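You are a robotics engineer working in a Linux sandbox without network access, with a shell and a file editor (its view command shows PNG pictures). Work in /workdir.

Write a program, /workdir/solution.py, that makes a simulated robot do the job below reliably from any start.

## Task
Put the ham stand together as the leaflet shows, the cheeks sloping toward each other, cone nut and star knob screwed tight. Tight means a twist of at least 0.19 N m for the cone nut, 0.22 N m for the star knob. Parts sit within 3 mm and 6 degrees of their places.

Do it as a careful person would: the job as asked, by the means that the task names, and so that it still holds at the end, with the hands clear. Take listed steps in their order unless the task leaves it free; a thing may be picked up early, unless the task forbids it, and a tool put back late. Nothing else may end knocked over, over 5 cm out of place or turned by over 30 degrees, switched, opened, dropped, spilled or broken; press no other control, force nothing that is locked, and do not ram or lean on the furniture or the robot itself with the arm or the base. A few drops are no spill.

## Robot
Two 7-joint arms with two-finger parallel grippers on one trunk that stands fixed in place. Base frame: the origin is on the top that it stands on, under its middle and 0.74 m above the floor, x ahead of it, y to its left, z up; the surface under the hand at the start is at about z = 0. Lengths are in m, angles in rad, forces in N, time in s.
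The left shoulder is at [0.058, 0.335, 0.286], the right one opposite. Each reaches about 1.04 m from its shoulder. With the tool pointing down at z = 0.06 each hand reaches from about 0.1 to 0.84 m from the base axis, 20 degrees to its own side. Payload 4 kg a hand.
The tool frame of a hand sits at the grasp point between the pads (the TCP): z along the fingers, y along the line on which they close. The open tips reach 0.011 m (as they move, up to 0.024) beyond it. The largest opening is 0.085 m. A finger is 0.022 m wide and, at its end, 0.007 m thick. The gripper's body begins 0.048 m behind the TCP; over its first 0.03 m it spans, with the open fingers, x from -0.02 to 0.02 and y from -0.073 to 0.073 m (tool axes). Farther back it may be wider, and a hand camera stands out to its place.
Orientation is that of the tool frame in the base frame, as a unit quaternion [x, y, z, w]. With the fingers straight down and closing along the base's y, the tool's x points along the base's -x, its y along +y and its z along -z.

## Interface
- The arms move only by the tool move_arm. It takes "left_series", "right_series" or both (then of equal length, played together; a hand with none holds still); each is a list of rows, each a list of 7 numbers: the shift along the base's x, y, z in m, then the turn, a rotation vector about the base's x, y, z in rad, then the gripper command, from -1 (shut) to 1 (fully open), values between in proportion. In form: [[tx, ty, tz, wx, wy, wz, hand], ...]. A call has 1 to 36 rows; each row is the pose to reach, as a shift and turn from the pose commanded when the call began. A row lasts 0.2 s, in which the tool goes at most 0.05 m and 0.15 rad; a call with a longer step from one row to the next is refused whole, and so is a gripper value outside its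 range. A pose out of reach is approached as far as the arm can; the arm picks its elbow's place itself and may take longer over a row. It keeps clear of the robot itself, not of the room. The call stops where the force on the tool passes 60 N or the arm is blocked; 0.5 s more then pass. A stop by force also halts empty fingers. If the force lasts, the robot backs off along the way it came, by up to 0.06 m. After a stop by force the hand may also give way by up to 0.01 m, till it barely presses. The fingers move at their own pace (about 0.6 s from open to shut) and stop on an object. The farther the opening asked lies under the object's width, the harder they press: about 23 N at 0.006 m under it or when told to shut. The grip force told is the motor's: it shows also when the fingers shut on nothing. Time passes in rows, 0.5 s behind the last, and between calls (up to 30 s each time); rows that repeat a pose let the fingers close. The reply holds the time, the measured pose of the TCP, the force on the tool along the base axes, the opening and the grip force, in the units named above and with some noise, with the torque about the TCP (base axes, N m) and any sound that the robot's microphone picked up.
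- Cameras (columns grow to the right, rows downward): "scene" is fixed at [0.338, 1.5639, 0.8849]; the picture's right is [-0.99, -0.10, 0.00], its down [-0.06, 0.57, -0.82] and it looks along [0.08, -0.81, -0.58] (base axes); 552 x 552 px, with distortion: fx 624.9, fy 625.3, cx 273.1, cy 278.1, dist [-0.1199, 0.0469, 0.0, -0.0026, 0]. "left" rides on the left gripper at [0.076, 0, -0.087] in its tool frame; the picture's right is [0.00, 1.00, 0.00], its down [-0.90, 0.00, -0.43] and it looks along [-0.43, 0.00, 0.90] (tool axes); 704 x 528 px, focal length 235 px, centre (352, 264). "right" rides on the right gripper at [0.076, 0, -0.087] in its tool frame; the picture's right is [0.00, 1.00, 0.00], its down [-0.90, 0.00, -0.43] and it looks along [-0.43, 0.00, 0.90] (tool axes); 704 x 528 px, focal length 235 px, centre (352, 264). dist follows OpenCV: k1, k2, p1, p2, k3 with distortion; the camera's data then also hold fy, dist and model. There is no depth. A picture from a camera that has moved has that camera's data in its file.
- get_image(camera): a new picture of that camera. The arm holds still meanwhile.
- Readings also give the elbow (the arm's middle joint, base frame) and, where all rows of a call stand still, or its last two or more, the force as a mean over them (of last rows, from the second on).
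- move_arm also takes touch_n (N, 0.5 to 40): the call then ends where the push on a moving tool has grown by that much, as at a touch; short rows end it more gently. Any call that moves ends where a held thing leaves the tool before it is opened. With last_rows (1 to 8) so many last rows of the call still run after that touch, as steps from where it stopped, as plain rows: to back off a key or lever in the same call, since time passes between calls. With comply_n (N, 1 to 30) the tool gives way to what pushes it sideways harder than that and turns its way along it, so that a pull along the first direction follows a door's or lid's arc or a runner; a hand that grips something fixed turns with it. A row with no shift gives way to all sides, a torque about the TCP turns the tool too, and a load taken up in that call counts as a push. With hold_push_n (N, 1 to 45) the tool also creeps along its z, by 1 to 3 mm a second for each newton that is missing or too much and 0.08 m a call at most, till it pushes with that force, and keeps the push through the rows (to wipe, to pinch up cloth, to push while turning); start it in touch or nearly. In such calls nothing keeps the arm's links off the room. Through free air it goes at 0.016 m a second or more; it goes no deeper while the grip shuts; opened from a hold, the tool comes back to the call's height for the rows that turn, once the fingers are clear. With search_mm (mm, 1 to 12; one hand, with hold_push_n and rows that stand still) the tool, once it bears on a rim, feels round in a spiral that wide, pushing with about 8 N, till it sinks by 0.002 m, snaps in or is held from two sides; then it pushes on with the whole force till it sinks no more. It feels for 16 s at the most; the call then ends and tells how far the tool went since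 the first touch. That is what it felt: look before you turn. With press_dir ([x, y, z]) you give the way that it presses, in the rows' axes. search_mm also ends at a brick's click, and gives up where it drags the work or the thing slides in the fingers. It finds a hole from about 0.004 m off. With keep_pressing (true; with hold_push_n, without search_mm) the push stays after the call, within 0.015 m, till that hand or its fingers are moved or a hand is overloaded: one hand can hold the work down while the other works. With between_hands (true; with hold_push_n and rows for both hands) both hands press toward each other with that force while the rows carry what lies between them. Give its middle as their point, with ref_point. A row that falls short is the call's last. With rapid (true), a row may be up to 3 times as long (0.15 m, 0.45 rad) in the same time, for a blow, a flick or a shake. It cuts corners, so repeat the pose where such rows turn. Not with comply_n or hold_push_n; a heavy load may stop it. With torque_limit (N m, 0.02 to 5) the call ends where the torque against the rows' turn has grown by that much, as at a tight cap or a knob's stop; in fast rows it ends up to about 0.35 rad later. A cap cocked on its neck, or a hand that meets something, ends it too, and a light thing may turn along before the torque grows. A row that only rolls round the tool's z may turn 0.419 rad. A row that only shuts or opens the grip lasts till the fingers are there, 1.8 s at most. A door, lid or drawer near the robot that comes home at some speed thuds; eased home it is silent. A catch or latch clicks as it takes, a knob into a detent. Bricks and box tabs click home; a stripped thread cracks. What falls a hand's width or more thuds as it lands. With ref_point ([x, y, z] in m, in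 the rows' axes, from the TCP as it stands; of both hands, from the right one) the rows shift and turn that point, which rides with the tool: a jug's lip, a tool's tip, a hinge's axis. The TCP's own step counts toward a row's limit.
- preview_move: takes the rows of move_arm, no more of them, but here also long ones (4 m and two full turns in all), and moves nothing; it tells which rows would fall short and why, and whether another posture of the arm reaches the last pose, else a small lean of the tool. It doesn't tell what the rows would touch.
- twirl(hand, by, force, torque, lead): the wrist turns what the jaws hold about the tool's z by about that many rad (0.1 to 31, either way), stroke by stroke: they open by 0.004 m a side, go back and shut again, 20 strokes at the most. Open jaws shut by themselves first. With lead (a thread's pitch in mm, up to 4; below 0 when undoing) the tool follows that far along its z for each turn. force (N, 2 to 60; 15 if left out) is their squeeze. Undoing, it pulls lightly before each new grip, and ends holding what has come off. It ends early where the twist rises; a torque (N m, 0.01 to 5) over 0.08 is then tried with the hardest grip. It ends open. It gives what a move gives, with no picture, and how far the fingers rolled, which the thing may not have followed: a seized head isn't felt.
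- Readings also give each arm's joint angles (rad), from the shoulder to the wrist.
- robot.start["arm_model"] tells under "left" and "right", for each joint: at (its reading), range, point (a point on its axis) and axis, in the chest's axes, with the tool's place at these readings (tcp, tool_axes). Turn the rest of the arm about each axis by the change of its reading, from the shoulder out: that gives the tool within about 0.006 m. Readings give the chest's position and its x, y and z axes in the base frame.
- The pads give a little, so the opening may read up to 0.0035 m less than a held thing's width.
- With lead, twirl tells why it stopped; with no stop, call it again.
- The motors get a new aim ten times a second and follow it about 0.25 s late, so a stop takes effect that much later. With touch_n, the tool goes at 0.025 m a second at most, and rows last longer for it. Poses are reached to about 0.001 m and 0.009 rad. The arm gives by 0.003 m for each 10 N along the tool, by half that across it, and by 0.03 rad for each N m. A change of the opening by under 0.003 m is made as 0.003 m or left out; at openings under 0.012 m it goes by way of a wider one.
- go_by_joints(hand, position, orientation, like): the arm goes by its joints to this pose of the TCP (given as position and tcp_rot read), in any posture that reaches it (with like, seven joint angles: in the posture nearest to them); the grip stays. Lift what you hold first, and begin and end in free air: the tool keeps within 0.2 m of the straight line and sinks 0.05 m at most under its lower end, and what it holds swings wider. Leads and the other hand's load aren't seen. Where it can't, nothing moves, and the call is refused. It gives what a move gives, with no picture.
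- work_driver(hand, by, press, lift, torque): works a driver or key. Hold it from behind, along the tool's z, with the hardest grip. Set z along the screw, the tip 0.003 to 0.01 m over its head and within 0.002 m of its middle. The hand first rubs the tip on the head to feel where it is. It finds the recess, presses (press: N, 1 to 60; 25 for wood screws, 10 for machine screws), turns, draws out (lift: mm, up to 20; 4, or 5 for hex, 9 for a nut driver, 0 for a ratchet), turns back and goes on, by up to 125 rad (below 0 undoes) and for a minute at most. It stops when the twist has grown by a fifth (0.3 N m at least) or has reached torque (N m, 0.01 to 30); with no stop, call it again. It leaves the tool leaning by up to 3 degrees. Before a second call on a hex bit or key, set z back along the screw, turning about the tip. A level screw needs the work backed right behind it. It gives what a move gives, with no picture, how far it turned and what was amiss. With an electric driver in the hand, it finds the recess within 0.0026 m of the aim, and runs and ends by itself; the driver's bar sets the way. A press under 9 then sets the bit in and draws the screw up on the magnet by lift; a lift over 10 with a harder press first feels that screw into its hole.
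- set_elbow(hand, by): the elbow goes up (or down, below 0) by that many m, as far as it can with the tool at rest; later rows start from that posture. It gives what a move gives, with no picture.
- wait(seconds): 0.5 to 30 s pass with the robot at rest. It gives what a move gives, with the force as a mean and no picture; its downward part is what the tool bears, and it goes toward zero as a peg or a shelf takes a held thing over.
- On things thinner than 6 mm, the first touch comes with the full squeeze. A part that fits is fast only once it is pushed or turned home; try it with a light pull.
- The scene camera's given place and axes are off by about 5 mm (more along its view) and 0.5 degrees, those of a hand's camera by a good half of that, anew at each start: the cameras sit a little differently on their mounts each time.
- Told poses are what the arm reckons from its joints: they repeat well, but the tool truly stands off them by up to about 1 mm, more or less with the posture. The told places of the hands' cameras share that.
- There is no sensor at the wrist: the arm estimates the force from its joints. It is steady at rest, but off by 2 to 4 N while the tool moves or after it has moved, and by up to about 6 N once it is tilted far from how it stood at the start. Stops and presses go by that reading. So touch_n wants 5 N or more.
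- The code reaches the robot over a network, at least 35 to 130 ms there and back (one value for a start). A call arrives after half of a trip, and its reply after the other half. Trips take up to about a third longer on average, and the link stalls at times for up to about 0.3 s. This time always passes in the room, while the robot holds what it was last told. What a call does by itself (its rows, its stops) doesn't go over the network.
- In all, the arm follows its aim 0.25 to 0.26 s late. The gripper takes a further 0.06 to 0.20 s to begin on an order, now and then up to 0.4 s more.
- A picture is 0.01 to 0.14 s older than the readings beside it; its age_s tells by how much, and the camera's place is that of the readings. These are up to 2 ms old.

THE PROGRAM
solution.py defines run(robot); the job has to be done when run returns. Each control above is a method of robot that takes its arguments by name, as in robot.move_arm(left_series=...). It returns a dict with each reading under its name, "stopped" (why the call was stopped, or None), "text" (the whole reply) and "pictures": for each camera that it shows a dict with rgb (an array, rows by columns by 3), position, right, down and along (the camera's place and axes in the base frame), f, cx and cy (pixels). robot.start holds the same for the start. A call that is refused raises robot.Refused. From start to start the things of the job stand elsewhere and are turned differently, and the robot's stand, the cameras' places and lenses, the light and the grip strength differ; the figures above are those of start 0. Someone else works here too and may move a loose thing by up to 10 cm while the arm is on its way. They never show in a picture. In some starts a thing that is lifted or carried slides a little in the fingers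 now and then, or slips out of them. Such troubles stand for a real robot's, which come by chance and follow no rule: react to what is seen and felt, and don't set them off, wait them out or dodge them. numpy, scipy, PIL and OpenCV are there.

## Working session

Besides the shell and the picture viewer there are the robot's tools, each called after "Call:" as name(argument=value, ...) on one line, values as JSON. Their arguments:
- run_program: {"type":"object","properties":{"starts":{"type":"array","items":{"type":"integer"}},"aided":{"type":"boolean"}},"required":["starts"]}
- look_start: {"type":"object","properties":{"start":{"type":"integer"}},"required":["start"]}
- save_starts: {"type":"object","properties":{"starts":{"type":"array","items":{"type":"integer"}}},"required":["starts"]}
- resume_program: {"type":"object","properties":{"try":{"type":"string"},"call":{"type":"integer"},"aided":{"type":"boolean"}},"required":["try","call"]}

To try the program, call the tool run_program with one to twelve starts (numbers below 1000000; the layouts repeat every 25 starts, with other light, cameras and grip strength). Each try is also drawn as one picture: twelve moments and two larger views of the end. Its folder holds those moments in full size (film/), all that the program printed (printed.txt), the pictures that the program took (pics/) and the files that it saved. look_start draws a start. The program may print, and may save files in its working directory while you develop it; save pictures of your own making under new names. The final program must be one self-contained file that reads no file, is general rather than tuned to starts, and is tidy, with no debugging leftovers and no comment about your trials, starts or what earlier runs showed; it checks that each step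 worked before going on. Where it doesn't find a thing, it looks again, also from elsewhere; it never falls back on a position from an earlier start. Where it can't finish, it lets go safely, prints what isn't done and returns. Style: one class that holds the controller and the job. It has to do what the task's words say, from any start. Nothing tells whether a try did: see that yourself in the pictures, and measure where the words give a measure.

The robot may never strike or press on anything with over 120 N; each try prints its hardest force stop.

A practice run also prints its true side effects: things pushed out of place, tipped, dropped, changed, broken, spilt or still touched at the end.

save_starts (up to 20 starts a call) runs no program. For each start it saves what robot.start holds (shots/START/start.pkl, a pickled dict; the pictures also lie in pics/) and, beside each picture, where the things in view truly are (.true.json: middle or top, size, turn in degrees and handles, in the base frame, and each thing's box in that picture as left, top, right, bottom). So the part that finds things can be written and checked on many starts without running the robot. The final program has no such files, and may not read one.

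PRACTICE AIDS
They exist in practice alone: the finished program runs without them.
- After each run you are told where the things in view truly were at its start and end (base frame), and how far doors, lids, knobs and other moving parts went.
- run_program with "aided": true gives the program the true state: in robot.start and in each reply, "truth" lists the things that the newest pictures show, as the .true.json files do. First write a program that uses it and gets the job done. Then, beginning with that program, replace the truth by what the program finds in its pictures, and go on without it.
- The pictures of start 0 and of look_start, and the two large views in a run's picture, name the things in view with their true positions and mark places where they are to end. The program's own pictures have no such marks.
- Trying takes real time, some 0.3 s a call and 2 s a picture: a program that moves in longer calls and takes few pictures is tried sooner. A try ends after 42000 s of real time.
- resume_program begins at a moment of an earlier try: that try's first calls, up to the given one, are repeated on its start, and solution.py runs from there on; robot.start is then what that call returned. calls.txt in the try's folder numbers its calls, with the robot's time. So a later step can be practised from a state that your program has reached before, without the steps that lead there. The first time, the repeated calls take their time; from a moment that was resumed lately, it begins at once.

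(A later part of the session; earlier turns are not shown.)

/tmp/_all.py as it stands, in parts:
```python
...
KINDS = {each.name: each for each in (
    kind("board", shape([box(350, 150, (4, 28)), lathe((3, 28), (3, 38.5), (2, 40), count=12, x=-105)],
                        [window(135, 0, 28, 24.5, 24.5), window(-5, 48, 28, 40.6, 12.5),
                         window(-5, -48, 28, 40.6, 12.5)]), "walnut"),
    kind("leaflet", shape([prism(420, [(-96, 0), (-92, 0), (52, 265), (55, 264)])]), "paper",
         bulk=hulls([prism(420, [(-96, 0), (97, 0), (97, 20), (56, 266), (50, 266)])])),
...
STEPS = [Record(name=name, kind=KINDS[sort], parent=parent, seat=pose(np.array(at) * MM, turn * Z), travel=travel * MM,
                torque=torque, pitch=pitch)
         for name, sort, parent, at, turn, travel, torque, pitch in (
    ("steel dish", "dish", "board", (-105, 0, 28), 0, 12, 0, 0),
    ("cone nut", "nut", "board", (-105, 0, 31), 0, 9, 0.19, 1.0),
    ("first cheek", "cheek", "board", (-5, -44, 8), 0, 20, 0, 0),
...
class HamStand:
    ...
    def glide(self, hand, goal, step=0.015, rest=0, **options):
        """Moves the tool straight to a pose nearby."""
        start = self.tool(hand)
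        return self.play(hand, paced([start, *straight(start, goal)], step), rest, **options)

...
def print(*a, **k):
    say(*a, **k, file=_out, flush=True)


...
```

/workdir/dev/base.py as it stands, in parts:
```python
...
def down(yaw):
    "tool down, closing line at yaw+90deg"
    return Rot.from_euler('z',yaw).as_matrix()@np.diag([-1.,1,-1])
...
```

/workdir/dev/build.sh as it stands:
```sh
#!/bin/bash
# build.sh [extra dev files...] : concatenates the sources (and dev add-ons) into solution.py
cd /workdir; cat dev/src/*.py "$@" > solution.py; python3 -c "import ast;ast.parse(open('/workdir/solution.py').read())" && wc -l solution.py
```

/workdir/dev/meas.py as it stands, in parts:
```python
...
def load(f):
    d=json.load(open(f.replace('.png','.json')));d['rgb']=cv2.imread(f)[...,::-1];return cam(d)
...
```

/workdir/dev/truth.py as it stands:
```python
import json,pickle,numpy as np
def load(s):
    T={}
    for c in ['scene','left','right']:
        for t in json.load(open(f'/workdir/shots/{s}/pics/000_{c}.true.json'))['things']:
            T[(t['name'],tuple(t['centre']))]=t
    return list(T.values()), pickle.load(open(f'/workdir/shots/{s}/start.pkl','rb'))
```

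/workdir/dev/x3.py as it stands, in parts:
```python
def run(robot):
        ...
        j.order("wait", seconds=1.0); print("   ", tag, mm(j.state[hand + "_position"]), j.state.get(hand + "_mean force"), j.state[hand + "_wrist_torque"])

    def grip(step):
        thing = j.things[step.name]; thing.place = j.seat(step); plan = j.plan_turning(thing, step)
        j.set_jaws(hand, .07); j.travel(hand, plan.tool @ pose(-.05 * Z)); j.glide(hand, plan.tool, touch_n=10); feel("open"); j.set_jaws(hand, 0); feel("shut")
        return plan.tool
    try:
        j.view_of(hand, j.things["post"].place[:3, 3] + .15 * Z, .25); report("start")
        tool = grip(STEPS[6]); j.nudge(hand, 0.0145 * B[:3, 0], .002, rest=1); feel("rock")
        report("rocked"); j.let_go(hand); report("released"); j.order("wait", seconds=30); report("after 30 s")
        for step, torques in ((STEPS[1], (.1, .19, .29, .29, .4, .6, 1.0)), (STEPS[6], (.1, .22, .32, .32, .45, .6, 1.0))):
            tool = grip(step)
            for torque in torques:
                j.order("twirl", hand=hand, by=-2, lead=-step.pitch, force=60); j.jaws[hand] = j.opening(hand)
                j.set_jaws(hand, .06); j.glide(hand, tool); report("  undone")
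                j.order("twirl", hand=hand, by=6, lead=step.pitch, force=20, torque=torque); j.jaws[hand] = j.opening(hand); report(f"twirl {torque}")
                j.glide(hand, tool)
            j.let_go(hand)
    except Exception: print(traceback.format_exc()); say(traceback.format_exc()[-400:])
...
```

Call:
resume_program(try="020_start113", call=692, aided=true)

```text
start 113: the program ran to its end; ended at 1646 s after 33 calls; force stops 0; side effects: none; picture: runs/022_start113/film.png
truly, at the start (base frame, m): ham stand board middle [0.564, -0.358, 0.02], turned -145.0 degrees; stand post middle [0.265, 0.001, 0.1], turned 95.0 degrees; stand arm middle [0.393, -0.069, 0.009], turned 102.0 degrees; hoof rest middle [0.183, -0.115, 0.049], turned 117.0 degrees; side cheek middle [0.817, -0.557, 0.039], turned -98.0 degrees; side cheek middle [0.588, -0.673, 0.039], turned -92.0 degrees; steel dish middle [0.725, -0.489, 0.008], turned 133.0 degrees; cone nut middle [0.698, -0.718, 0.014], turned 148.0 degrees; star knob middle [0.51, -0.157, 0.014], turned -3.0 degrees; leaflet middle [0.274, -0.557, 0.133], turned 134.0 degrees; cheek holder middle [0.686, -0.615, 0.013], turned 135.0 degrees; parts block middle [0.209, -0.164, 0.013], turned 117.0 degrees
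truly, at the end (base frame, m): ham stand board middle [0.565, -0.358, 0.02], turned -145.0 degrees; stand post middle [0.457, -0.434, 0.107], turned 35.0 degrees; stand arm middle [0.488, -0.412, 0.186], turned -145.0 degrees; hoof rest middle [0.517, -0.391, 0.217], turned 35.0 degrees; side cheek middle [0.543, -0.319, 0.047], turned 35.0 degrees; side cheek middle [0.594, -0.391, 0.047], turned -145.0 degrees; steel dish middle [0.651, -0.297, 0.036], turned 150.0 degrees; cone nut middle [0.651, -0.297, 0.051], turned -96.0 degrees; star knob middle [0.46, -0.432, 0.21], turned -95.0 degrees; cheek holder middle [0.686, -0.615, 0.013], turned 135.0 degrees; leaflet middle [0.274, -0.557, 0.133], turned 134.0 degrees
r
    self.state = {**self.state, **getattr(self.robot, control)(**arguments)}
                                  ~~~~~~~~~~~~~~~~~~~~~~~~~~~~^^^^^^^^^^^^^
           ~~~~~~~~~~~~^^
Refused: the rows must be a list of 1 to 36 entries

built 7 calls 33 troubles
```

```bash
cd /workdir && sed -e 's/ F \[.*\] w / w /' -e "s/'hand': 'right', //" -e 's/ arm \[[^]]*\] t[0-9]* y[-0-9.]*//' -e 's/ hoof \[[^]]*\] t[0-9]* y[-0-9.]*//' runs/022_start113/log.txt | cut -c1-240
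```

```text
start board [0.565, -0.358, 0.02] -145.0 post [132.1 0.3 109.0] t2 y35.0 knob [129.3 -0.2 212.0] t2 y-95.0 nut [-104.6 -1.2 53.0] t0 y-96.0
  [12] wait {'seconds': 1.0} [457.6 -433.4 227.3] w 0.0699 0.0 
    open [457.6 -433.4 227.3] [2.61, 0.63, 2.08] [-0.19, 0.35, 0.09]
  [14] wait {'seconds': 1.0} [457.6 -433.4 227.4] w 0.042 30.7 
    shut [457.6 -433.4 227.4] [2.69, 0.59, 2.17] [-0.19, 0.34, 0.08]
  [16] wait {'seconds': 1.0} [446.6 -441.8 227.5] w 0.042 30.7 
    rock [446.6 -441.8 227.5] [3.91, 1.22, 0.78] [-0.01, 0.05, 0.28]
rocked board [0.565, -0.358, 0.02] -145.0 post [137.9 -0.1 109.0] t2 y35.0 knob [142.1 0.6 213.0] t2 y-95.0 nut [-104.6 -1.2 53.0] t0 y-96.0
released board [0.565, -0.358, 0.02] -145.0 post [132.1 0.3 109.0] t2 y35.0 knob [128.5 0.4 212.0] t2 y-95.0 nut [-104.6 -1.2 53.0] t0 y-96.0
  [21] wait {'seconds': 30} [451.2 -442.2 306.9] w 0.0512 0.1 
after 30 s board [0.565, -0.358, 0.02] -145.0 post [132.1 0.3 109.0] t2 y35.0 knob [128.5 0.4 212.0] t2 y-95.0 nut [-104.6 -1.2 53.0] t0 y-96.0
  [28] wait {'seconds': 1.0} [650.8 -294.5 61.6] w 0.0703 0.1 
    open [650.8 -294.5 61.6] [1.32, 0.34, 1.33] [-0.18, 0.27, 0.08]
  [30] wait {'seconds': 1.0} [651.4 -296.0 61.1] w 0.0265 30.6 
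    shut [651.4 -296.0 61.1] [3.55, -1.9, 0.44] [-0.25, 0.33, 0.08]
  [31] twirl {'by': -2, 'lead': -1.0, 'force': 60} [650.3 -296.7 61.2] w 0.0399 0.1 fingers rolled: -2.007 | strokes: 3
Traceback (most recent call last):
  File "solution.py", line 1778, in run
    j.set_jaws(hand, .06); j.glide(hand, tool); report("  undone")
                           ~~~~~~~^^^^^^^^^^^^
  File "solution.py", line 832, in glide
    return self.play(hand, paced([start, *straight(start, goal)], step), rest, **options)
           ~~~~~~~~~^^^^^^^^^^^^^^^^^^^^^^^^^^^^^^^^^^^^^^^^^^^^^^^^^^^^^^^^^^^^^^^^^^^^^
  File "solution.py", line 827, in play
    return self.rows(hand, moves + moves[-1:] * rest, **options)
           ~~~~~~~~~^^^^^^^^^^^^^^^^^^^^^^^^^^^^^^^^^^^^^^^^^^^^
  File "solution.py", line 813, in rows
    stopped = self.order("move_arm", **{hand + "_series": series}, **options)
  File "solution.py", line 1708, in order
    r = super().order(control, **a)
  File "solution.py", line 797, in order
    self.state = {**self.state, **getattr(self.robot, control)(**arguments)}
                                  ~~~~~~~~~~~~~~~~~~~~~~~~~~~~^^^^^^^^^^^^^
Refused: the rows must be a list of 1 to 36 entries
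```

```bash
cd /workdir && python3 - <<'EOF'
s=open('dev/x3.py').read()
a=s.index("        tool = grip(STEPS[6]); j.nudge"); b=s.index("        for step, torques")
s=s[:a]+s[b:]
s=s.replace("j.glide(hand, tool); report","j.glide(hand, tool, .04); report").replace("                j.glide(hand, tool)\n","                j.glide(hand, tool, .04)\n")
open('dev/x3.py','w').write(s)
EOF
dev/build.sh dev/aid.py dev/x3.py
```

```text
1781 solution.py
```

Call:
resume_program(try="020_start113", call=692, aided=true)

```text
start 113: the program ran to its end; ended at 2221 s after 125 calls; force stops 0; side effects: none; picture: runs/023_start113/film.png
truly, at the start (base frame, m): ham stand board middle [0.564, -0.358, 0.02], turned -145.0 degrees; stand post middle [0.265, 0.001, 0.1], turned 95.0 degrees; stand arm middle [0.393, -0.069, 0.009], turned 102.0 degrees; hoof rest middle [0.183, -0.115, 0.049], turned 117.0 degrees; side cheek middle [0.817, -0.557, 0.039], turned -98.0 degrees; side cheek middle [0.588, -0.673, 0.039], turned -92.0 degrees; steel dish middle [0.725, -0.489, 0.008], turned 133.0 degrees; cone nut middle [0.698, -0.718, 0.014], turned 148.0 degrees; star knob middle [0.51, -0.157, 0.014], turned -3.0 degrees; leaflet middle [0.274, -0.557, 0.133], turned 134.0 degrees; cheek holder middle [0.686, -0.615, 0.013], turned 135.0 degrees; parts block middle [0.209, -0.164, 0.013], turned 117.0 degrees
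truly, at the end (base frame, m): ham stand board middle [0.565, -0.358, 0.02], turned -145.0 degrees; stand post middle [0.457, -0.434, 0.107], turned 35.0 degrees; stand arm middle [0.487, -0.412, 0.186], turned -145.0 degrees; hoof rest middle [0.517, -0.391, 0.217], turned 35.0 degrees; side cheek middle [0.544, -0.319, 0.047], turned 35.0 degrees; side cheek middle [0.594, -0.391, 0.047], turned -145.0 degrees; steel dish middle [0.651, -0.298, 0.036], turned 150.0 degrees; cone nut middle [0.651, -0.297, 0.051], turned -95.0 degrees; star knob middle [0.46, -0.432, 0.21], turned -104.0 degrees; leaflet middle [0.274, -0.557, 0.133], turned 134.0 degrees; cheek holder middle [0.686, -0.615, 0.013], turned 135.0 degrees; parts block middle [0.209, -0.164, 0.013], turned 117.0 degrees
built 7 calls 125 troubles
```

```bash
cd /workdir && sed -e 's/ F \[.*\] w / w /' -e "s/'hand': 'right', //" -e 's/ arm \[[^]]*\] t[0-9]* y[-0-9.]*//' -e 's/ hoof \[[^]]*\] t[0-9]* y[-0-9.]*//' -e 's/board \[[^]]*\]//' -e 's/ post \[[^]]*\]//' runs/023_start113/log.txt | grep -v "wait\|open\|shut" | cut -c1-240
```

```text
start  -145.0 t2 y35.0 knob [129.3 -0.2 212.0] t2 y-95.0 nut [-104.6 -1.2 53.0] t0 y-96.0
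  [16] twirl {'by': -2, 'lead': -1.0, 'force': 60} [651.0 -297.0 61.2] w 0.0399 0.1 fingers rolled: -2.007 | strokes: 3
  undone  -145.0 t2 y35.0 knob [128.5 0.4 212.0] t2 y-95.0 nut [-105.4 -0.6 53.0] t0 y-96.0
  [20] twirl {'by': 6, 'lead': 1.0, 'force': 20, 'torque': 0.1} [652.0 -296.0 61.8] w 0.0407 0.0 fingers rolled: 0.0 | strokes: 2 | stopped: the twist at the wrist rose to the torque asked for
twirl 0.1  -145.0 t2 y35.0 knob [128.5 0.4 212.0] t2 y-95.0 nut [-105.4 -0.6 53.0] t0 y-96.0
  [23] twirl {'by': -2, 'lead': -1.0, 'force': 60} [648.5 -295.9 62.2] w 0.0399 0.1 fingers rolled: -2.007 | strokes: 3
  undone  -145.0 t2 y35.0 knob [128.5 0.4 212.0] t2 y-95.0 nut [-105.4 -0.6 53.0] t0 y-96.0
  [27] twirl {'by': 6, 'lead': 1.0, 'force': 20, 'torque': 0.19} [650.7 -297.0 62.9] w 0.0407 0.1 fingers rolled: 4.049 | strokes: 4 | stopped: the twist at the wrist rose to the torque asked for
twirl 0.19  -145.0 t2 y35.0 knob [128.5 0.4 212.0] t2 y-95.0 nut [-105.4 -0.6 53.0] t0 y-96.0
  [30] twirl {'by': -2, 'lead': -1.0, 'force': 60} [650.2 -296.6 61.9] w 0.0399 0.0 fingers rolled: -2.007 | strokes: 3
  undone  -145.0 t2 y35.0 knob [128.5 0.4 212.0] t2 y-95.0 nut [-105.4 -0.6 53.0] t0 y-96.0
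  [34] twirl {'by': 6, 'lead': 1.0, 'force': 20, 'torque': 0.29} [651.3 -295.9 61.4] w 0.0407 0.0 fingers rolled: 0.541 | strokes: 2 | stopped: the twist at the wrist rose to the torque asked for
twirl 0.29  -145.0 t2 y35.0 knob [128.5 0.4 212.0] t2 y-95.0 nut [-105.4 -0.6 53.0] t0 y-96.0
  [37] twirl {'by': -2, 'lead': -1.0, 'force': 60} [650.1 -296.8 61.8] w 0.0399 0.1 fingers rolled: -2.007 | strokes: 3
  undone  -145.0 t2 y35.0 knob [128.5 0.4 212.0] t2 y-95.0 nut [-105.4 -0.6 53.0] t0 y-95.0
  [41] twirl {'by': 6, 'lead': 1.0, 'force': 20, 'torque': 0.29} [652.2 -296.1 62.1] w 0.0407 0.0 fingers rolled: 0.0 | strokes: 2 | stopped: the twist at the wrist rose to the torque asked for
twirl 0.29  -145.0 t2 y35.0 knob [128.5 0.4 212.0] t2 y-95.0 nut [-105.4 -0.6 53.0] t0 y-95.0
  [44] twirl {'by': -2, 'lead': -1.0, 'force': 60} [651.0 -297.3 62.2] w 0.0399 0.0 fingers rolled: -2.007 | strokes: 3
  undone  -145.0 t2 y35.0 knob [128.5 0.4 212.0] t2 y-95.0 nut [-105.4 -0.6 53.0] t0 y-95.0
  [48] twirl {'by': 6, 'lead': 1.0, 'force': 20, 'torque': 0.4} [651.8 -296.0 61.0] w 0.0403 0.0 fingers rolled: 6.004 | strokes: 4
twirl 0.4  -145.0 t2 y35.0 knob [128.5 0.4 212.0] t2 y-95.0 nut [-105.4 -0.6 53.0] t0 y-95.0
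  [51] twirl {'by': -2, 'lead': -1.0, 'force': 60} [651.7 -297.9 62.4] w 0.0399 0.0 fingers rolled: -2.007 | strokes: 4
  undone  -145.0 t2 y35.0 knob [128.5 0.4 212.0] t2 y-95.0 nut [-104.9 0.2 53.0] t0 y-95.0
  [55] twirl {'by': 6, 'lead': 1.0, 'force': 20, 'torque': 0.6} [649.7 -298.3 62.3] w 0.0403 0.1 fingers rolled: 6.004 | strokes: 3
twirl 0.6  -145.0 t2 y35.0 knob [128.5 0.4 212.0] t2 y-95.0 nut [-104.9 0.2 53.0] t0 y-95.0
  [58] twirl {'by': -2, 'lead': -1.0, 'force': 60} [649.8 -296.6 61.6] w 0.0399 0.1 fingers rolled: -2.007 | strokes: 3
  undone  -145.0 t2 y35.0 knob [128.5 0.4 212.0] t2 y-95.0 nut [-104.9 0.2 53.0] t0 y-95.0
  [62] twirl {'by': 6, 'lead': 1.0, 'force': 20, 'torque': 1.0} [650.2 -297.5 62.2] w 0.0403 0.1 fingers rolled: 6.004 | strokes: 3
twirl 1.0  -145.0 t2 y35.0 knob [128.5 0.4 212.0] t2 y-95.0 nut [-105.4 -0.6 53.0] t0 y-95.0
  [75] twirl {'by': -2, 'lead': -1.25, 'force': 60} [458.1 -435.9 226.7] w 0.0611 0.1 fingers rolled: -2.007 | strokes: 2
  undone  -145.0 t2 y35.0 knob [128.7 -1.0 213.0] t2 y20.0 nut [-105.4 -0.6 53.0] t0 y-95.0
  [79] twirl {'by': 6, 'lead': 1.25, 'force': 20, 'torque': 0.1} [458.9 -432.1 227.2] w 0.0611 0.0 fingers rolled: 1.641 | strokes: 3 | stopped: the twist at the wrist rose to the torque asked for
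twirl 0.1  -145.0 t2 y35.0 knob [129.3 -0.2 212.0] t2 y-86.0 nut [-105.4 -0.6 53.0] t0 y-95.0
  [82] twirl {'by': -2, 'lead': -1.25, 'force': 60} [458.8 -434.5 227.2] w 0.0609 0.0 fingers rolled: -2.007 | strokes: 2
  undone  -145.0 t2 y35.0 knob [130.1 -0.8 213.0] t2 y29.0 nut [-105.4 -0.6 53.0] t0 y-95.0
  [86] twirl {'by': 6, 'lead': 1.25, 'force': 20, 'torque': 0.22} [460.6 -435.0 227.1] w 0.0611 0.0 fingers rolled: 2.042 | strokes: 3 | stopped: the twist at the wrist rose to the torque asked for
twirl 0.22  -145.0 t2 y35.0 knob [130.1 -0.8 212.0] t2 y-97.0 nut [-105.4 -0.6 53.0] t0 y-95.0
  [89] twirl {'by': -2, 'lead': -1.25, 'force': 60} [458.7 -435.7 226.6] w 0.0611 0.0 fingers rolled: -2.007 | strokes: 3
  undone  -145.0 t1 y36.0 knob [132.9 -0.3 213.0] t1 y20.0 nut [-105.4 -0.6 53.0] t0 y-95.0
  [93] twirl {'by': 6, 'lead': 1.25, 'force': 20, 'torque': 0.32} [458.2 -433.2 227.8] w 0.0611 0.0 fingers rolled: 1.641 | strokes: 3 | stopped: the twist at the wrist rose to the torque asked for
twirl 0.32  -145.0 t1 y35.0 knob [130.1 -0.8 212.0] t1 y-95.0 nut [-105.4 -0.6 53.0] t0 y-95.0
  [96] twirl {'by': -2, 'lead': -1.25, 'force': 60} [458.7 -435.5 227.1] w 0.0609 0.1 fingers rolled: -2.007 | strokes: 3
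  undone  -145.0 t1 y36.0 knob [132.9 -0.3 213.0] t1 y22.0 nut [-105.4 -0.6 53.0] t0 y-95.0
  [100] twirl {'by': 6, 'lead': 1.25, 'force': 20, 'torque': 0.32} [458.1 -434.5 227.4] w 0.0611 0.0 fingers rolled: 1.658 | strokes: 3 | stopped: the twist at the wrist rose to the torque asked for
twirl 0.32  -145.0 t1 y36.0 knob [130.7 0.1 212.0] t1 y-97.0 nut [-105.4 -0.6 53.0] t0 y-95.0
  [103] twirl {'by': -2, 'lead': -1.25, 'force': 60} [458.5 -436.7 227.1] w 0.0611 0.0 fingers rolled: -2.007 | strokes: 2
  undone  -145.0 t1 y36.0 knob [132.1 0.3 213.0] t1 y17.0 nut [-105.4 -0.6 53.0] t0 y-95.0
  [107] twirl {'by': 6, 'lead': 1.25, 'force': 20, 'torque': 0.45} [458.9 -434.4 226.7] w 0.0611 0.1 fingers rolled: 2.042 | strokes: 3 | stopped: the twist at the wrist rose to the torque asked for
twirl 0.45  -145.0 t1 y36.0 knob [131.5 -0.5 212.0] t1 y-97.0 nut [-105.4 -0.6 53.0] t0 y-95.0
  [110] twirl {'by': -2, 'lead': -1.25, 'force': 60} [457.8 -437.0 227.5] w 0.0611 0.0 fingers rolled: -2.007 | strokes: 2
  undone  -145.0 t1 y35.0 knob [130.1 -0.8 213.0] t1 y17.0 nut [-105.4 -0.6 53.0] t0 y-95.0
  [114] twirl {'by': 6, 'lead': 1.25, 'force': 20, 'torque': 0.6} [459.8 -434.2 226.6] w 0.0615 0.0 fingers rolled: 2.147 | strokes: 3 | stopped: the twist at the wrist rose to the torque asked for
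twirl 0.6  -145.0 t2 y35.0 knob [128.5 0.4 212.0] t2 y-102.0 nut [-105.4 -0.6 53.0] t0 y-95.0
  [117] twirl {'by': -2, 'lead': -1.25, 'force': 60} [457.8 -435.0 227.0] w 0.0619 0.0 fingers rolled: -2.007 | strokes: 3
  undone  -145.0 t1 y36.0 knob [131.5 -0.5 213.0] t1 y2.0 nut [-105.4 -0.6 53.0] t0 y-95.0
  [121] twirl {'by': 6, 'lead': 1.25, 'force': 20, 'torque': 1.0} [459.0 -434.5 226.2] w 0.0611 0.1 fingers rolled: 3.526 | strokes: 3 | stopped: it turns too hard, or the strokes slip, at about 0.89 N m
twirl 1.0  -145.0 t2 y35.0 knob [128.5 0.4 212.0] t2 y-104.0 nut [-105.4 -0.6 53.0] t0 y-95.0
  [123] move_arm {} [456.3 -434.6 226.4] w 0.0611 0.0 right hand out of reach, approached as far as the arm can: row 12 (row 12: joint 6, 7 at its end (1 is at the shoulder); short by 0.002 m and 0.14 rad)
  [125] move_arm {} [456.0 -435.4 235.2] w 0.0703 0.1 right hand out of reach, approached as far as the arm can: row 3 (row 3: joint 6, 7 at its end (1 is at the shoulder); short by 0.009 m and 0.0 rad)
```

```bash
cd /workdir
for s in 100 104 113 121; do echo "-- $s"; awk '/=====/{name=$2" "$3} /lower/{n++; last=$3" "$4" "$5; all=all" "$5; next} {if(n){print name, n, "heights" substr(all,1,70), "|", substr($0,1,100); n=0; all=""}}' runs/020_start$s/log.txt | sed -e 's/\]//g' -e 's/  */ /g' | cut -c1-170; done; grep -ho "w 0.0[0-9]* [0-9][0-9]\.[0-9]" runs/01[89]*/log.txt runs/020*/log.txt | awk '{print int($3)}' | sort -n | uniq -c
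```

```text
-- 100
steel dish 3 heights 10.6 11.7 1.7 | inhand steel dish merit 0.74 moved [0.5 0.4 -1.9 1.0deg err [-1.7 1.3 1.5 tilt 2/2 dyaw 0 #20 
cone nut 2 heights 8.3 5.3 | inhand cone nut merit 0.80 moved [0.7 -0.0 -0.3 0.2deg err [-0.8 0.1 -0.4 tilt 1/0 dyaw 0 #36 
first cheek 1 heights 6.8 | inhand first cheek merit 0.67 moved [-0.1 0.1 0.2 1.5deg err [-1.2 0.8 0.9 tilt 0/2 dyaw -0 #7
-- 104
steel dish 1 heights 0.5 | inhand steel dish merit 0.80 moved [0.6 0.6 0.0 0.4deg err [1.5 0.4 -0.5 tilt 1/1 dyaw 0 #19 0
cone nut 2 heights 12.3 9.2 | inhand cone nut merit 0.96 moved [-0.6 0.5 0.5 0.7deg err [1.9 -0.1 1.1 tilt 1/0 dyaw 0 #35 0.
first cheek 20 heights 19.1 19.2 19.4 19.4 19.4 19.6 19.3 19.4 19.3 19.6 19.6 18. | first cheek: the first cheek doesn't go in; trying again
first cheek 1 heights 0.8 | inhand first cheek merit 0.89 moved [0.0 -0.3 -0.2 0.3deg err [1.1 0.5 -1.1 tilt 0/0 dyaw 0 #8
second cheek 6 heights 17.6 19.3 19.5 19.2 19.5 13.7 | inhand second cheek merit 0.95 moved [-0.9 0.3 -1.2 1.7deg err [2.2 1.2 -1.2 tilt 2/5 dyaw -1 
post call 1 heights -1.0 | inhand post merit 0.64 moved [-0.9 -0.1 -0.4 1.1deg err [-1.9 2.3 -2.9 tilt 1/1 dyaw -0 #108 0
arm call 1 heights 20.2 | inhand arm merit 0.98 moved [0.1 0.2 -0.2 0.2deg err [0.9 0.1 -1.6 tilt 0/1 dyaw -1 #121 0.3s
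arm call 1 heights 18.9 | inhand arm merit 0.67 moved [1.3 0.1 -1.0 0.4deg err [1.3 0.3 -1.3 tilt 0/179 dyaw -0 #132 0.3
star knob 2 heights 10.1 8.3 | inhand star knob merit 0.67 moved [0.1 -0.0 0.2 1.6deg err [1.0 0.4 -2.1 tilt 1/1 dyaw 0 #148 
hoof rest 1 heights 9.6 | inhand hoof rest merit 0.60 moved [1.2 -0.1 2.5 6.3deg err [-1.2 1.3 -8.4 tilt 5/6 dyaw -3 <<<
hoof rest 1 heights -0.9 | inhand hoof rest merit 0.62 moved [-0.9 -0.2 -0.2 0.5deg err [1.5 0.7 -3.3 tilt 1/1 dyaw -0 #1
hoof rest 1 heights -1.4 | inhand hoof rest merit 0.63 moved [-0.9 -0.1 -0.5 0.8deg err [2.2 0.6 -3.7 tilt 0/0 dyaw 0 #19
hoof rest 1 heights -1.8 | inhand hoof rest merit 0.67 moved [-0.5 0.1 -0.6 0.9deg err [0.8 0.5 -3.1 tilt 1/1 dyaw -0 #20
hoof rest 1 heights 10.5 | inhand hoof rest merit 0.56 moved [2.7 0.1 1.1 3.3deg err [-1.4 2.1 -5.2 tilt 2/7 dyaw -0 #215
-- 113
steel dish 1 heights -0.0 | inhand steel dish merit 0.84 moved [0.3 -0.2 -1.0 0.3deg err [-0.1 1.7 -0.5 tilt 0/0 dyaw 0 #1
cone nut 4 heights 11.0 10.8 10.9 8.8 | inhand cone nut merit 0.80 moved [0.7 -0.4 1.3 0.6deg err [2.3 -3.2 1.2 tilt 1/0 dyaw 0 #37 0.
first cheek 3 heights 19.6 19.3 0.9 | inhand first cheek merit 0.79 moved [0.2 0.2 -0.1 0.2deg err [0.3 1.8 0.1 tilt 0/0 dyaw 0 #52 
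second cheek 3 heights 23.0 23.1 4.9 | inhand second cheek merit 0.98 moved [-0.3 0.1 0.5 0.3deg err [0.8 -0.5 2.3 tilt 0/2 dyaw -0 #
post call 2 heights 20.2 -0.4 | inhand post merit 0.63 moved [-0.3 0.2 -1.0 1.1deg err [-0.9 2.7 -0.7 tilt 1/1 dyaw -0 #74 0.3
arm call 1 heights 21.2 | inhand arm merit 0.93 moved [-0.2 -0.3 0.5 0.3deg err [0.7 1.9 -1.7 tilt 0/0 dyaw -0 #85 0.3s
arm call 1 heights 21.1 | inhand arm merit 0.92 moved [-0.1 0.2 0.3 1.3deg err [0.6 1.7 -1.7 tilt 1/0 dyaw 0 #94 0.3s
star knob 5 heights 13.8 13.0 13.2 13.2 12.2 | inhand star knob merit 0.53 moved [-1.0 -0.2 0.5 1.9deg err [0.8 1.6 -2.0 tilt 3/4 dyaw 0 #110
star knob 2 heights 9.7 7.3 | inhand star knob merit 0.42 moved [-0.0 0.0 0.9 0.5deg err [1.3 1.3 -1.6 tilt 5/1 dyaw 0 #123 
hoof rest 2 heights 13.7 1.1 | inhand hoof rest merit 0.33 moved [-1.3 -0.5 -0.1 0.6deg err [-0.5 1.5 -3.5 tilt 4/2 dyaw -0 #
hoof rest 2 heights 14.2 -1.1 | inhand hoof rest merit 0.53 moved [-0.7 -0.5 -1.5 1.6deg err [0.8 1.0 -1.2 tilt 2/2 dyaw 0 #15
-- 121
steel dish 1 heights 1.3 | inhand steel dish merit 0.60 moved [-1.0 -0.8 4.5 1.5deg err [3.5 -1.5 -2.1 tilt 1/1 dyaw 0 #1
cone nut 2 heights 11.0 7.8 | inhand cone nut merit 0.89 moved [-0.4 0.0 -0.2 0.5deg err [-1.2 0.4 0.1 tilt 0/0 dyaw 0 #53 0
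first cheek 20 heights 19.1 19.3 19.0 19.1 18.6 19.1 19.1 18.5 18.6 18.9 19.2 18. | first cheek: the first cheek doesn't go in; trying again
first cheek 20 heights 24.3 24.6 21.7 21.7 21.9 24.0 24.5 24.3 23.0 24.2 24.3 24. | first cheek: the first cheek doesn't go in; trying again
first cheek 20 heights 19.3 19.3 19.7 19.2 19.2 19.4 19.3 19.0 19.3 19.3 19.8 19. | first cheek: the first cheek doesn't go in; trying again
first cheek 20 heights 21.4 21.3 21.2 21.3 21.4 21.5 24.2 23.2 23.8 24.2 22.9 23. | first cheek: the first cheek doesn't go in; trying again
first cheek 10 heights 21.3 21.3 21.5 21.3 21.5 22.0 22.0 21.2 21.9 15.1 | inhand first cheek merit 0.72 moved [0.1 -0.2 0.4 1.5deg err [-1.5 1.7 0.1 tilt 1/7 dyaw 0 #16
second cheek 20 heights 30.4 30.4 30.3 30.5 30.4 30.1 30.2 30.1 30.1 30.2 30.3 30. | second cheek: the second cheek doesn't go in; trying again
second cheek 1 heights 1.2 | inhand second cheek merit 0.88 moved [-0.3 0.0 -0.0 0.2deg err [1.0 -1.2 0.8 tilt 0/0 dyaw 1 #
post call 1 heights -1.9 | inhand post merit 0.52 moved [0.2 0.4 -0.8 0.1deg err [-1.9 0.7 -1.2 tilt 1/1 dyaw 0 #267 0.4s
arm call 1 heights 20.1 | inhand arm merit 0.65 moved [0.8 0.4 -0.9 0.6deg err [0.5 0.6 -1.3 tilt 1/0 dyaw 0 #280 0.3s
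arm call 1 heights 21.1 | inhand arm merit 0.86 moved [0.3 -0.3 0.1 0.7deg err [-0.5 1.6 -1.6 tilt 1/7 dyaw -0 #291 0.3s
arm call 1 heights 20.8 | inhand arm merit 0.86 moved [0.1 0.1 0.1 0.4deg err [-1.0 1.8 -1.3 tilt 1/0 dyaw 0 #300 0.3s
arm call 1 heights 4.5 | inhand arm merit 0.46 moved [-0.2 0.2 -2.5 3.4deg err [1.6 0.6 1.0 tilt 3/1 dyaw 1 #321 0.3s
arm call 1 heights 20.6 | inhand arm merit 0.83 moved [-0.1 0.1 -0.0 0.4deg err [-1.0 1.8 -1.4 tilt 1/1 dyaw -0 #332 0.4
arm call 1 heights 20.7 | inhand arm merit 0.79 moved [0.1 0.2 -0.2 0.4deg err [-1.0 1.5 -1.2 tilt 0/179 dyaw 0 #345 0.3
      1 14
      1 16
      3 23
      7 26
      3 27
      1 34
     12 38
      2 39
      1 41
      4 42
     13 43
      3 44
```

```bash
cd /workdir && grep -h -B1 "travel FAILED" runs/020_start1*/log.txt | cut -c1-230 | grep -v "^--" | head -40
```

```text
    seek hoof rest v11 r0.68 tumbled merit 0.21 err [152.9 -124.0 -162.4] tilt 104/167 dyaw -35 <<<BAD #242 2.8s
  [1038] travel FAILED right [-0.2158 -0.0727  0.1868] z[ 0.565 -0.    -0.825] yaw -64.52 [-1.031, 0.358, 0.024, 1.794, 0.209, 0.738, -0.661] slack 0.95
  [1038] travel FAILED right [-0.1453 -0.1108  0.1919] z[ 0.209  0.209 -0.955] yaw -59.36 [-1.031, 0.358, 0.024, 1.794, 0.209, 0.738, -0.661] slack 1.29
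  [1038] travel FAILED right [-0.1857 -0.0818  0.1959] z[ 0.     0.296 -0.955] yaw 180.00 [-1.031, 0.358, 0.024, 1.794, 0.209, 0.738, -0.661] slack 1.84
  [1038] travel FAILED right [-0.1679 -0.081   0.2005] z[ 0.399  0.399 -0.825] yaw 27.01 [-1.031, 0.358, 0.024, 1.794, 0.209, 0.738, -0.661] slack 0.68
    seek hoof rest v6 r0.40 tumbled merit 0.21 err [144.8 -139.1 -159.8] tilt 156/167 dyaw 7 <<<BAD #290 1.6s
  [1151] travel FAILED right [-0.0608 -0.2871  0.1868] z[ 0.565 -0.    -0.825] yaw 64.52 [-0.461, 0.77, -0.297, 1.018, 0.145, 1.091, 0.75] slack 2.18
    seek hoof rest v9 r0.61 tumbled merit 0.22 err [128.8 -127.2 -165.1] tilt 160/167 dyaw 22 <<<BAD #299 2.5s
  [1172] travel FAILED right [ 0.9169 -0.3544  0.1464] z[ 0.565  0.    -0.825] yaw -145.03 [1.712, 0.155, -0.813, 2.225, 0.524, 0.927, 2.372] slack 0.83
    seek hoof rest v10 r0.68 tumbled merit 0.17 err [312.0 67.0 -162.9] tilt 38/167 dyaw -31 <<<BAD #452 2.0s
  [1561] travel FAILED right [-0.2115  0.0093  0.1929] z[ 0.399  0.399 -0.825] yaw 95.47 [1.609, -0.565, 2.824, 1.674, -0.562, 0.822, 1.642] slack 3.32
  [1571] move_arm {} [247.1 -2.6 343.1] F [0.7, 0.3, 1.0] T [-0.02, 0.12, 0.14] w 0.0853 0.1 right hand out of reach, approached as far as the arm can: row 7 (row 7: joint 1 at its end (1 is at the shoulder); short by 0.02 m and 0
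  [1571] travel FAILED right [-0.1215  0.1185  0.1919] z[-0.209 -0.209 -0.955] yaw 120.64 [3.061, -0.522, 1.576, 1.593, 0.407, 1.499, 0.169] slack 2.80
  [1572] travel FAILED right [-0.2348  0.0052  0.1796] z[ 0.399  0.399 -0.825] yaw 122.53 [3.058, -0.489, 1.618, 1.595, 0.37, 1.482, 0.211] slack 3.28
  [1573] travel FAILED right [-0.1633 -0.0662  0.1796] z[ 0.399  0.399 -0.825] yaw -32.53 [3.058, -0.489, 1.616, 1.595, 0.37, 1.482, 0.211] slack 0.77
  [1630] move_arm {} [496.1 -15.9 378.3] F [0.4, 0.1, 1.1] T [-0.03, 0.14, 0.2] w 0.0853 0.0 right hand out of reach, approached as far as the arm can: row 1 (row 1: joint 1 at its end (1 is at the shoulder); short by 0.013 m and 
  [1630] travel FAILED right [0.2777 0.1904 0.2109] z[ 0.209  0.209 -0.955] yaw 60.67 [3.068, -0.721, 1.663, 1.183, 0.834, 1.621, -0.115] slack 2.28
  [1638] move_arm {} [485.5 3.0 364.9] F [-0.1, -0.6, 1.5] T [0.05, 0.04, 0.23] w 0.0853 0.0 right hand out of reach, approached as far as the arm can: row 1 (row 1: joint 1 at its end (1 is at the shoulder); short by 0.008 m and 
  [1638] travel FAILED right [0.2916 0.1807 0.2114] z[ 0.     0.296 -0.955] yaw 90.00 [3.063, -0.742, 1.627, 1.248, 0.85, 1.559, -0.152] slack 2.30
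  [1646] move_arm {} [480.6 12.2 359.9] F [0.9, -1.3, 1.6] T [0.1, 0.11, 0.17] w 0.0853 0.0 right hand out of reach, approached as far as the arm can: row 1 (row 1: joint 1 at its end (1 is at the shoulder); short by 0.01 m and 0.
  [1646] travel FAILED right [0.3178 0.174  0.2093] z[ 0.     0.296 -0.955] yaw 58.85 [3.06, -0.733, 1.642, 1.279, 0.831, 1.508, -0.175] slack 2.36
  [1654] move_arm {} [477.5 17.7 355.9] F [0.0, -0.8, 0.3] T [0.12, 0.0, 0.25] w 0.0853 0.1 right hand out of reach, approached as far as the arm can: row 1 (row 1: joint 1 at its end (1 is at the shoulder); short by 0.01 m and 0.
  [1654] travel FAILED right [0.2968 0.1712 0.2109] z[ 0.209  0.209 -0.955] yaw 29.33 [3.058, -0.726, 1.648, 1.307, 0.829, 1.473, -0.227] slack 2.18
  [1664] move_arm {} [413.6 26.4 380.3] F [0.5, 0.0, 1.7] T [-0.02, 0.18, 0.23] w 0.0853 0.1 right hand out of reach, approached as far as the arm can: row 2 (row 2: joint 1 at its end (1 is at the shoulder); short by 0.013 m and 
  [1664] travel FAILED right [-0.0608 -0.2871  0.1868] z[ 0.565 -0.    -0.825] yaw 64.52 [3.06, -0.641, 1.578, 1.368, 0.763, 1.503, -0.4] slack 2.18
  [1697] move_arm {} [703.0 -60.3 451.9] F [-0.3, -2.4, 0.7] T [0.22, -0.01, 0.27] w 0.0853 0.0 right hand out of reach, approached as far as the arm can: row 1 (row 1: joint 1 at its end (1 is at the shoulder); short by 0.008 m a
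  [1697] travel FAILED right [0.706  0.2305 0.1511] z[ 0.399  0.399 -0.825] yaw -84.53 [3.061, -0.831, 1.674, 0.764, 1.098, 1.485, -2.26] slack 0.96
  [1705] move_arm {} [706.4 -48.6 441.4] F [0.0, 0.1, 0.5] T [-0.06, 0.05, 0.24] w 0.0853 0.0 right hand out of reach, approached as far as the arm can: row 2 (row 2: joint 1 at its end (1 is at the shoulder); short by 0.007 m and
  [1705] travel FAILED right [0.6537 0.2828 0.1511] z[ 0.399  0.399 -0.825] yaw 174.53 [3.058, -0.85, 1.655, 0.806, 1.126, 1.447, -2.065] slack 1.02
  [1713] move_arm {} [710.0 -39.2 431.6] F [0.5, -0.1, 1.0] T [-0.03, 0.07, 0.13] w 0.0853 0.0 right hand out of reach, approached as far as the arm can: row 1 (row 1: joint 1 at its end (1 is at the shoulder); short by 0.01 m and
  [1713] travel FAILED right [0.7292 0.2346 0.1644] z[ 0.399  0.399 -0.825] yaw -57.47 [3.06, -0.864, 1.658, 0.831, 1.134, 1.414, -2.082] slack 0.39
  [1721] move_arm {} [713.9 -32.3 425.5] F [-0.3, -1.1, 1.1] T [0.1, 0.06, 0.23] w 0.0853 0.0 right hand out of reach, approached as far as the arm can: row 2 (row 2: joint 1 at its end (1 is at the shoulder); short by 0.009 m and
  [1721] travel FAILED right [0.6578 0.3061 0.1644] z[ 0.399  0.399 -0.825] yaw 147.47 [3.06, -0.869, 1.676, 0.848, 1.122, 1.375, -1.953] slack 0.48
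    seek hoof rest v11 r0.68 tumbled merit 0.22 err [165.3 -115.5 -164.0] tilt 85/167 dyaw -36 <<<BAD #482 3.0s
  [1724] travel FAILED right [-0.2584 -0.2104  0.2114] z[-0.    -0.296 -0.955] yaw -90.00 [3.06, -0.869, 1.676, 0.848, 1.122, 1.375, -1.953] slack 1.52
  [1725] travel FAILED right [-0.2445 -0.2201  0.2109] z[-0.209 -0.209 -0.955] yaw -119.33 [3.06, -0.869, 1.676, 0.848, 1.122, 1.375, -1.953] slack 2.44
  [1726] travel FAILED right [-0.298  -0.2276  0.2069] z[ 0.209 -0.209 -0.955] yaw -91.31 [3.06, -0.869, 1.676, 0.848, 1.122, 1.375, -1.953] slack 2.26
  [1727] travel FAILED right [-0.2846 -0.2037  0.2093] z[-0.    -0.296 -0.955] yaw -121.15 [3.06, -0.869, 1.676, 0.848, 1.122, 1.375, -1.953] slack 2.89
   set_down 502
  [502] travel FAILED right [ 0.6187 -0.6222  0.0758] z[ 0.     0.008 -1.   ] yaw -90.32 [-0.529, 0.606, -0.15, 1.789, 0.124, 0.757, -0.11] slack 2.26
```

```bash
cd /workdir && grep -h -B1 "travel FAILED" runs/020_start121/log.txt runs/020_start100/log.txt runs/020_start113/log.txt| cut -c1-200 | grep -v "^--" | sed -n 3,30p; cat dev/plantest.py; python3 -c "
import pickle
s=pickle.load(open('shots/0/start.pkl','rb'));print(s['arm_model']['left']['range'])"
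```

```text
   plan second cheek right cost 0.50 direct True grip [0.0 -1.2 49.9] z[ 0.   -0.5  -0.87] w0.052000000000000005 lean 30 0.0s
  [1095] travel FAILED right [ 0.7372 -0.7019  0.1192] z[ 0.487 -0.112 -0.866] yaw -12.95 [-0.351, 0.831, -0.089, 1.325, 0.681, 0.539, 1.365] slack 1.52
    inhand second cheek merit 0.93 moved [0.5 -1.4 -0.4] 0.5deg err [0.1 1.7 -0.2] tilt 1/0 dyaw -1 #174 0.3s
  [1124] travel FAILED right [ 0.5074 -0.2726  0.1042] z[ 0.25  -0.436 -0.865] yaw -60.73 [-0.586, 1.084, -0.105, 0.888, -0.112, 0.67, 0.394] slack 1.78
   set_down 1173
  [1173] travel FAILED right [ 0.568  -0.5354  0.0629] z[-0.421 -0.76  -0.496] yaw -121.02 [-0.681, 0.998, -0.136, 1.115, -0.286, 0.606, -2.37] slack 1.12
   set_down 1175
  [1175] travel FAILED right [ 0.5681 -0.5355  0.0629] z[-0.42  -0.76  -0.497] yaw -121.05 [-0.681, 0.946, -0.14, 1.086, -0.255, 0.681, -2.416] slack 1.12
   set_down 1212
  [1212] travel FAILED right [ 0.5682 -0.5357  0.063 ] z[-0.433 -0.752 -0.497] yaw -120.92 [-0.506, 0.997, 0.244, 1.124, -0.752, 0.705, -2.096] slack 1.16
   set_down 1214
  [1214] travel FAILED right [ 0.5683 -0.5356  0.0633] z[-0.433 -0.752 -0.497] yaw -120.85 [-0.492, 0.948, 0.279, 1.093, -0.724, 0.784, -2.15] slack 1.16
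   set_down 1249
  [1249] travel FAILED right [ 0.6141 -0.4067  0.0597] z[ 0.342  0.665 -0.664] yaw -119.81 [-0.735, 1.011, -0.262, 1.115, -0.112, 0.588, 0.672] slack 2.40
import sys;sys.path.insert(0,'/workdir/dev')
from lib import *
import lib
from truth import load
class Fake:
    def __init__(s,st): s.start=st;s.st=dict(st);s.n=0
    def move_arm(s,**a):
        for h in HANDS:
            if h+'_series' in a:
                R=np.array(a[h+'_series']);r=R[-1];s.n+=len(R)
                D=np.vstack([np.zeros(7),R]);assert len(R)<=36 and length(np.diff(D[:,:3],axis=0)).max()<.05
                T=pose(s.st[h+'_position'],(Rotation.from_rotvec(r[3:6])*Rotation.from_quat(s.st[h+'_tcp_rot'])).as_rotvec());T[:3,3]+=r[:3]
                s.st.update({h+'_position':T[:3,3],h+'_tcp_rot':Rotation.from_matrix(T[:3,:3]).as_quat(),h+'_gripper_width':(r[6]+1)*.0425,
                  h+'_elbow':posture(np.array([.06,.33 if h=='left' else -.33,.286]),T).elbow})
        return dict(s.st,text='',stopped=None)
    def set_elbow(s,**a): return dict(s.st,text='',stopped=None)
    def get_image(s,camera): return dict(text='',stopped=None,pictures=s.start['pictures'])
def put(j,hand,T):
    j.state=dict(j.state);j.state[hand+'_position']=T[:3,3];j.state[hand+'_tcp_rot']=Rotation.from_matrix(T[:3,:3]).as_quat();j.state[hand+'_elbow']=posture(j.shoulders[hand],T).elbow
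def park(j,h): put(j,h,from_polar(j.shoulders[h],np.array([[1.3 if h=='left' else -1.3,.35,.42,0,0,0]]))[0])
def setup(s):
    T,st=load(s);st=dict(st,truth=T);j=Dev(Fake(st));j.from_truth();j.unseen=[]
    for h in HANDS: park(j,h)
    j.working="left" if j.things["board"].place[1,3]>0 else "right";j.calibrated={j.working}
    return j
if __name__=='__main__':
  for s in map(int,sys.argv[1:]) if len(sys.argv)>1 else range(25):
    j=setup(s);out=[];t0=time.time()
    for step in STEPS:
        if step.name not in j.things or step.parent not in j.things: out.append(step.kind.name+':?');continue
        t=j.things[step.name];txt=step.kind.name+':'
        for k in range(4):
            p=HamStand.plan(j,t,step)
            if not np.isfinite(p.cost): txt+='FAIL';break
            T=t.place@p.twin@p.grip.tool
            txt+=f"{p.hand[0]}{p.cost:.0f}/{np.degrees(np.arccos(-T[2,2].clip(-1,1))):.0f}"
            if p.direct:break
            stops,rest,_=j.stops(t,step)
            c=j.grip_costs(p.hand,t,[p.grip],stops,True)[...,0].min(1)+rest
            if not np.isfinite(c.min()): txt+='ROUGH';c=rest
            t.place=stops[c.argmin()];txt+='>'
        t.place=j.seat(step)
        if step.torque:
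            p=j.plan_turning(t,step);txt+=f"~{p.hand[0]}{p.cost:.1f}/{np.degrees(np.arccos(-p.tool[2,2].clip(-1,1))):.0f}"
        out.append(txt)
    say(s,' '.join(out),f'{time.time()-t0:.0f}s')
[[-3.05433, 3.05433], [-2.19911, 2.19911], [-3.05433, 3.05433], [0.03491, 2.53073], [-3.05433, 3.05433], [-2.04204, 2.04204], [-3.05433, 3.05433]]
```

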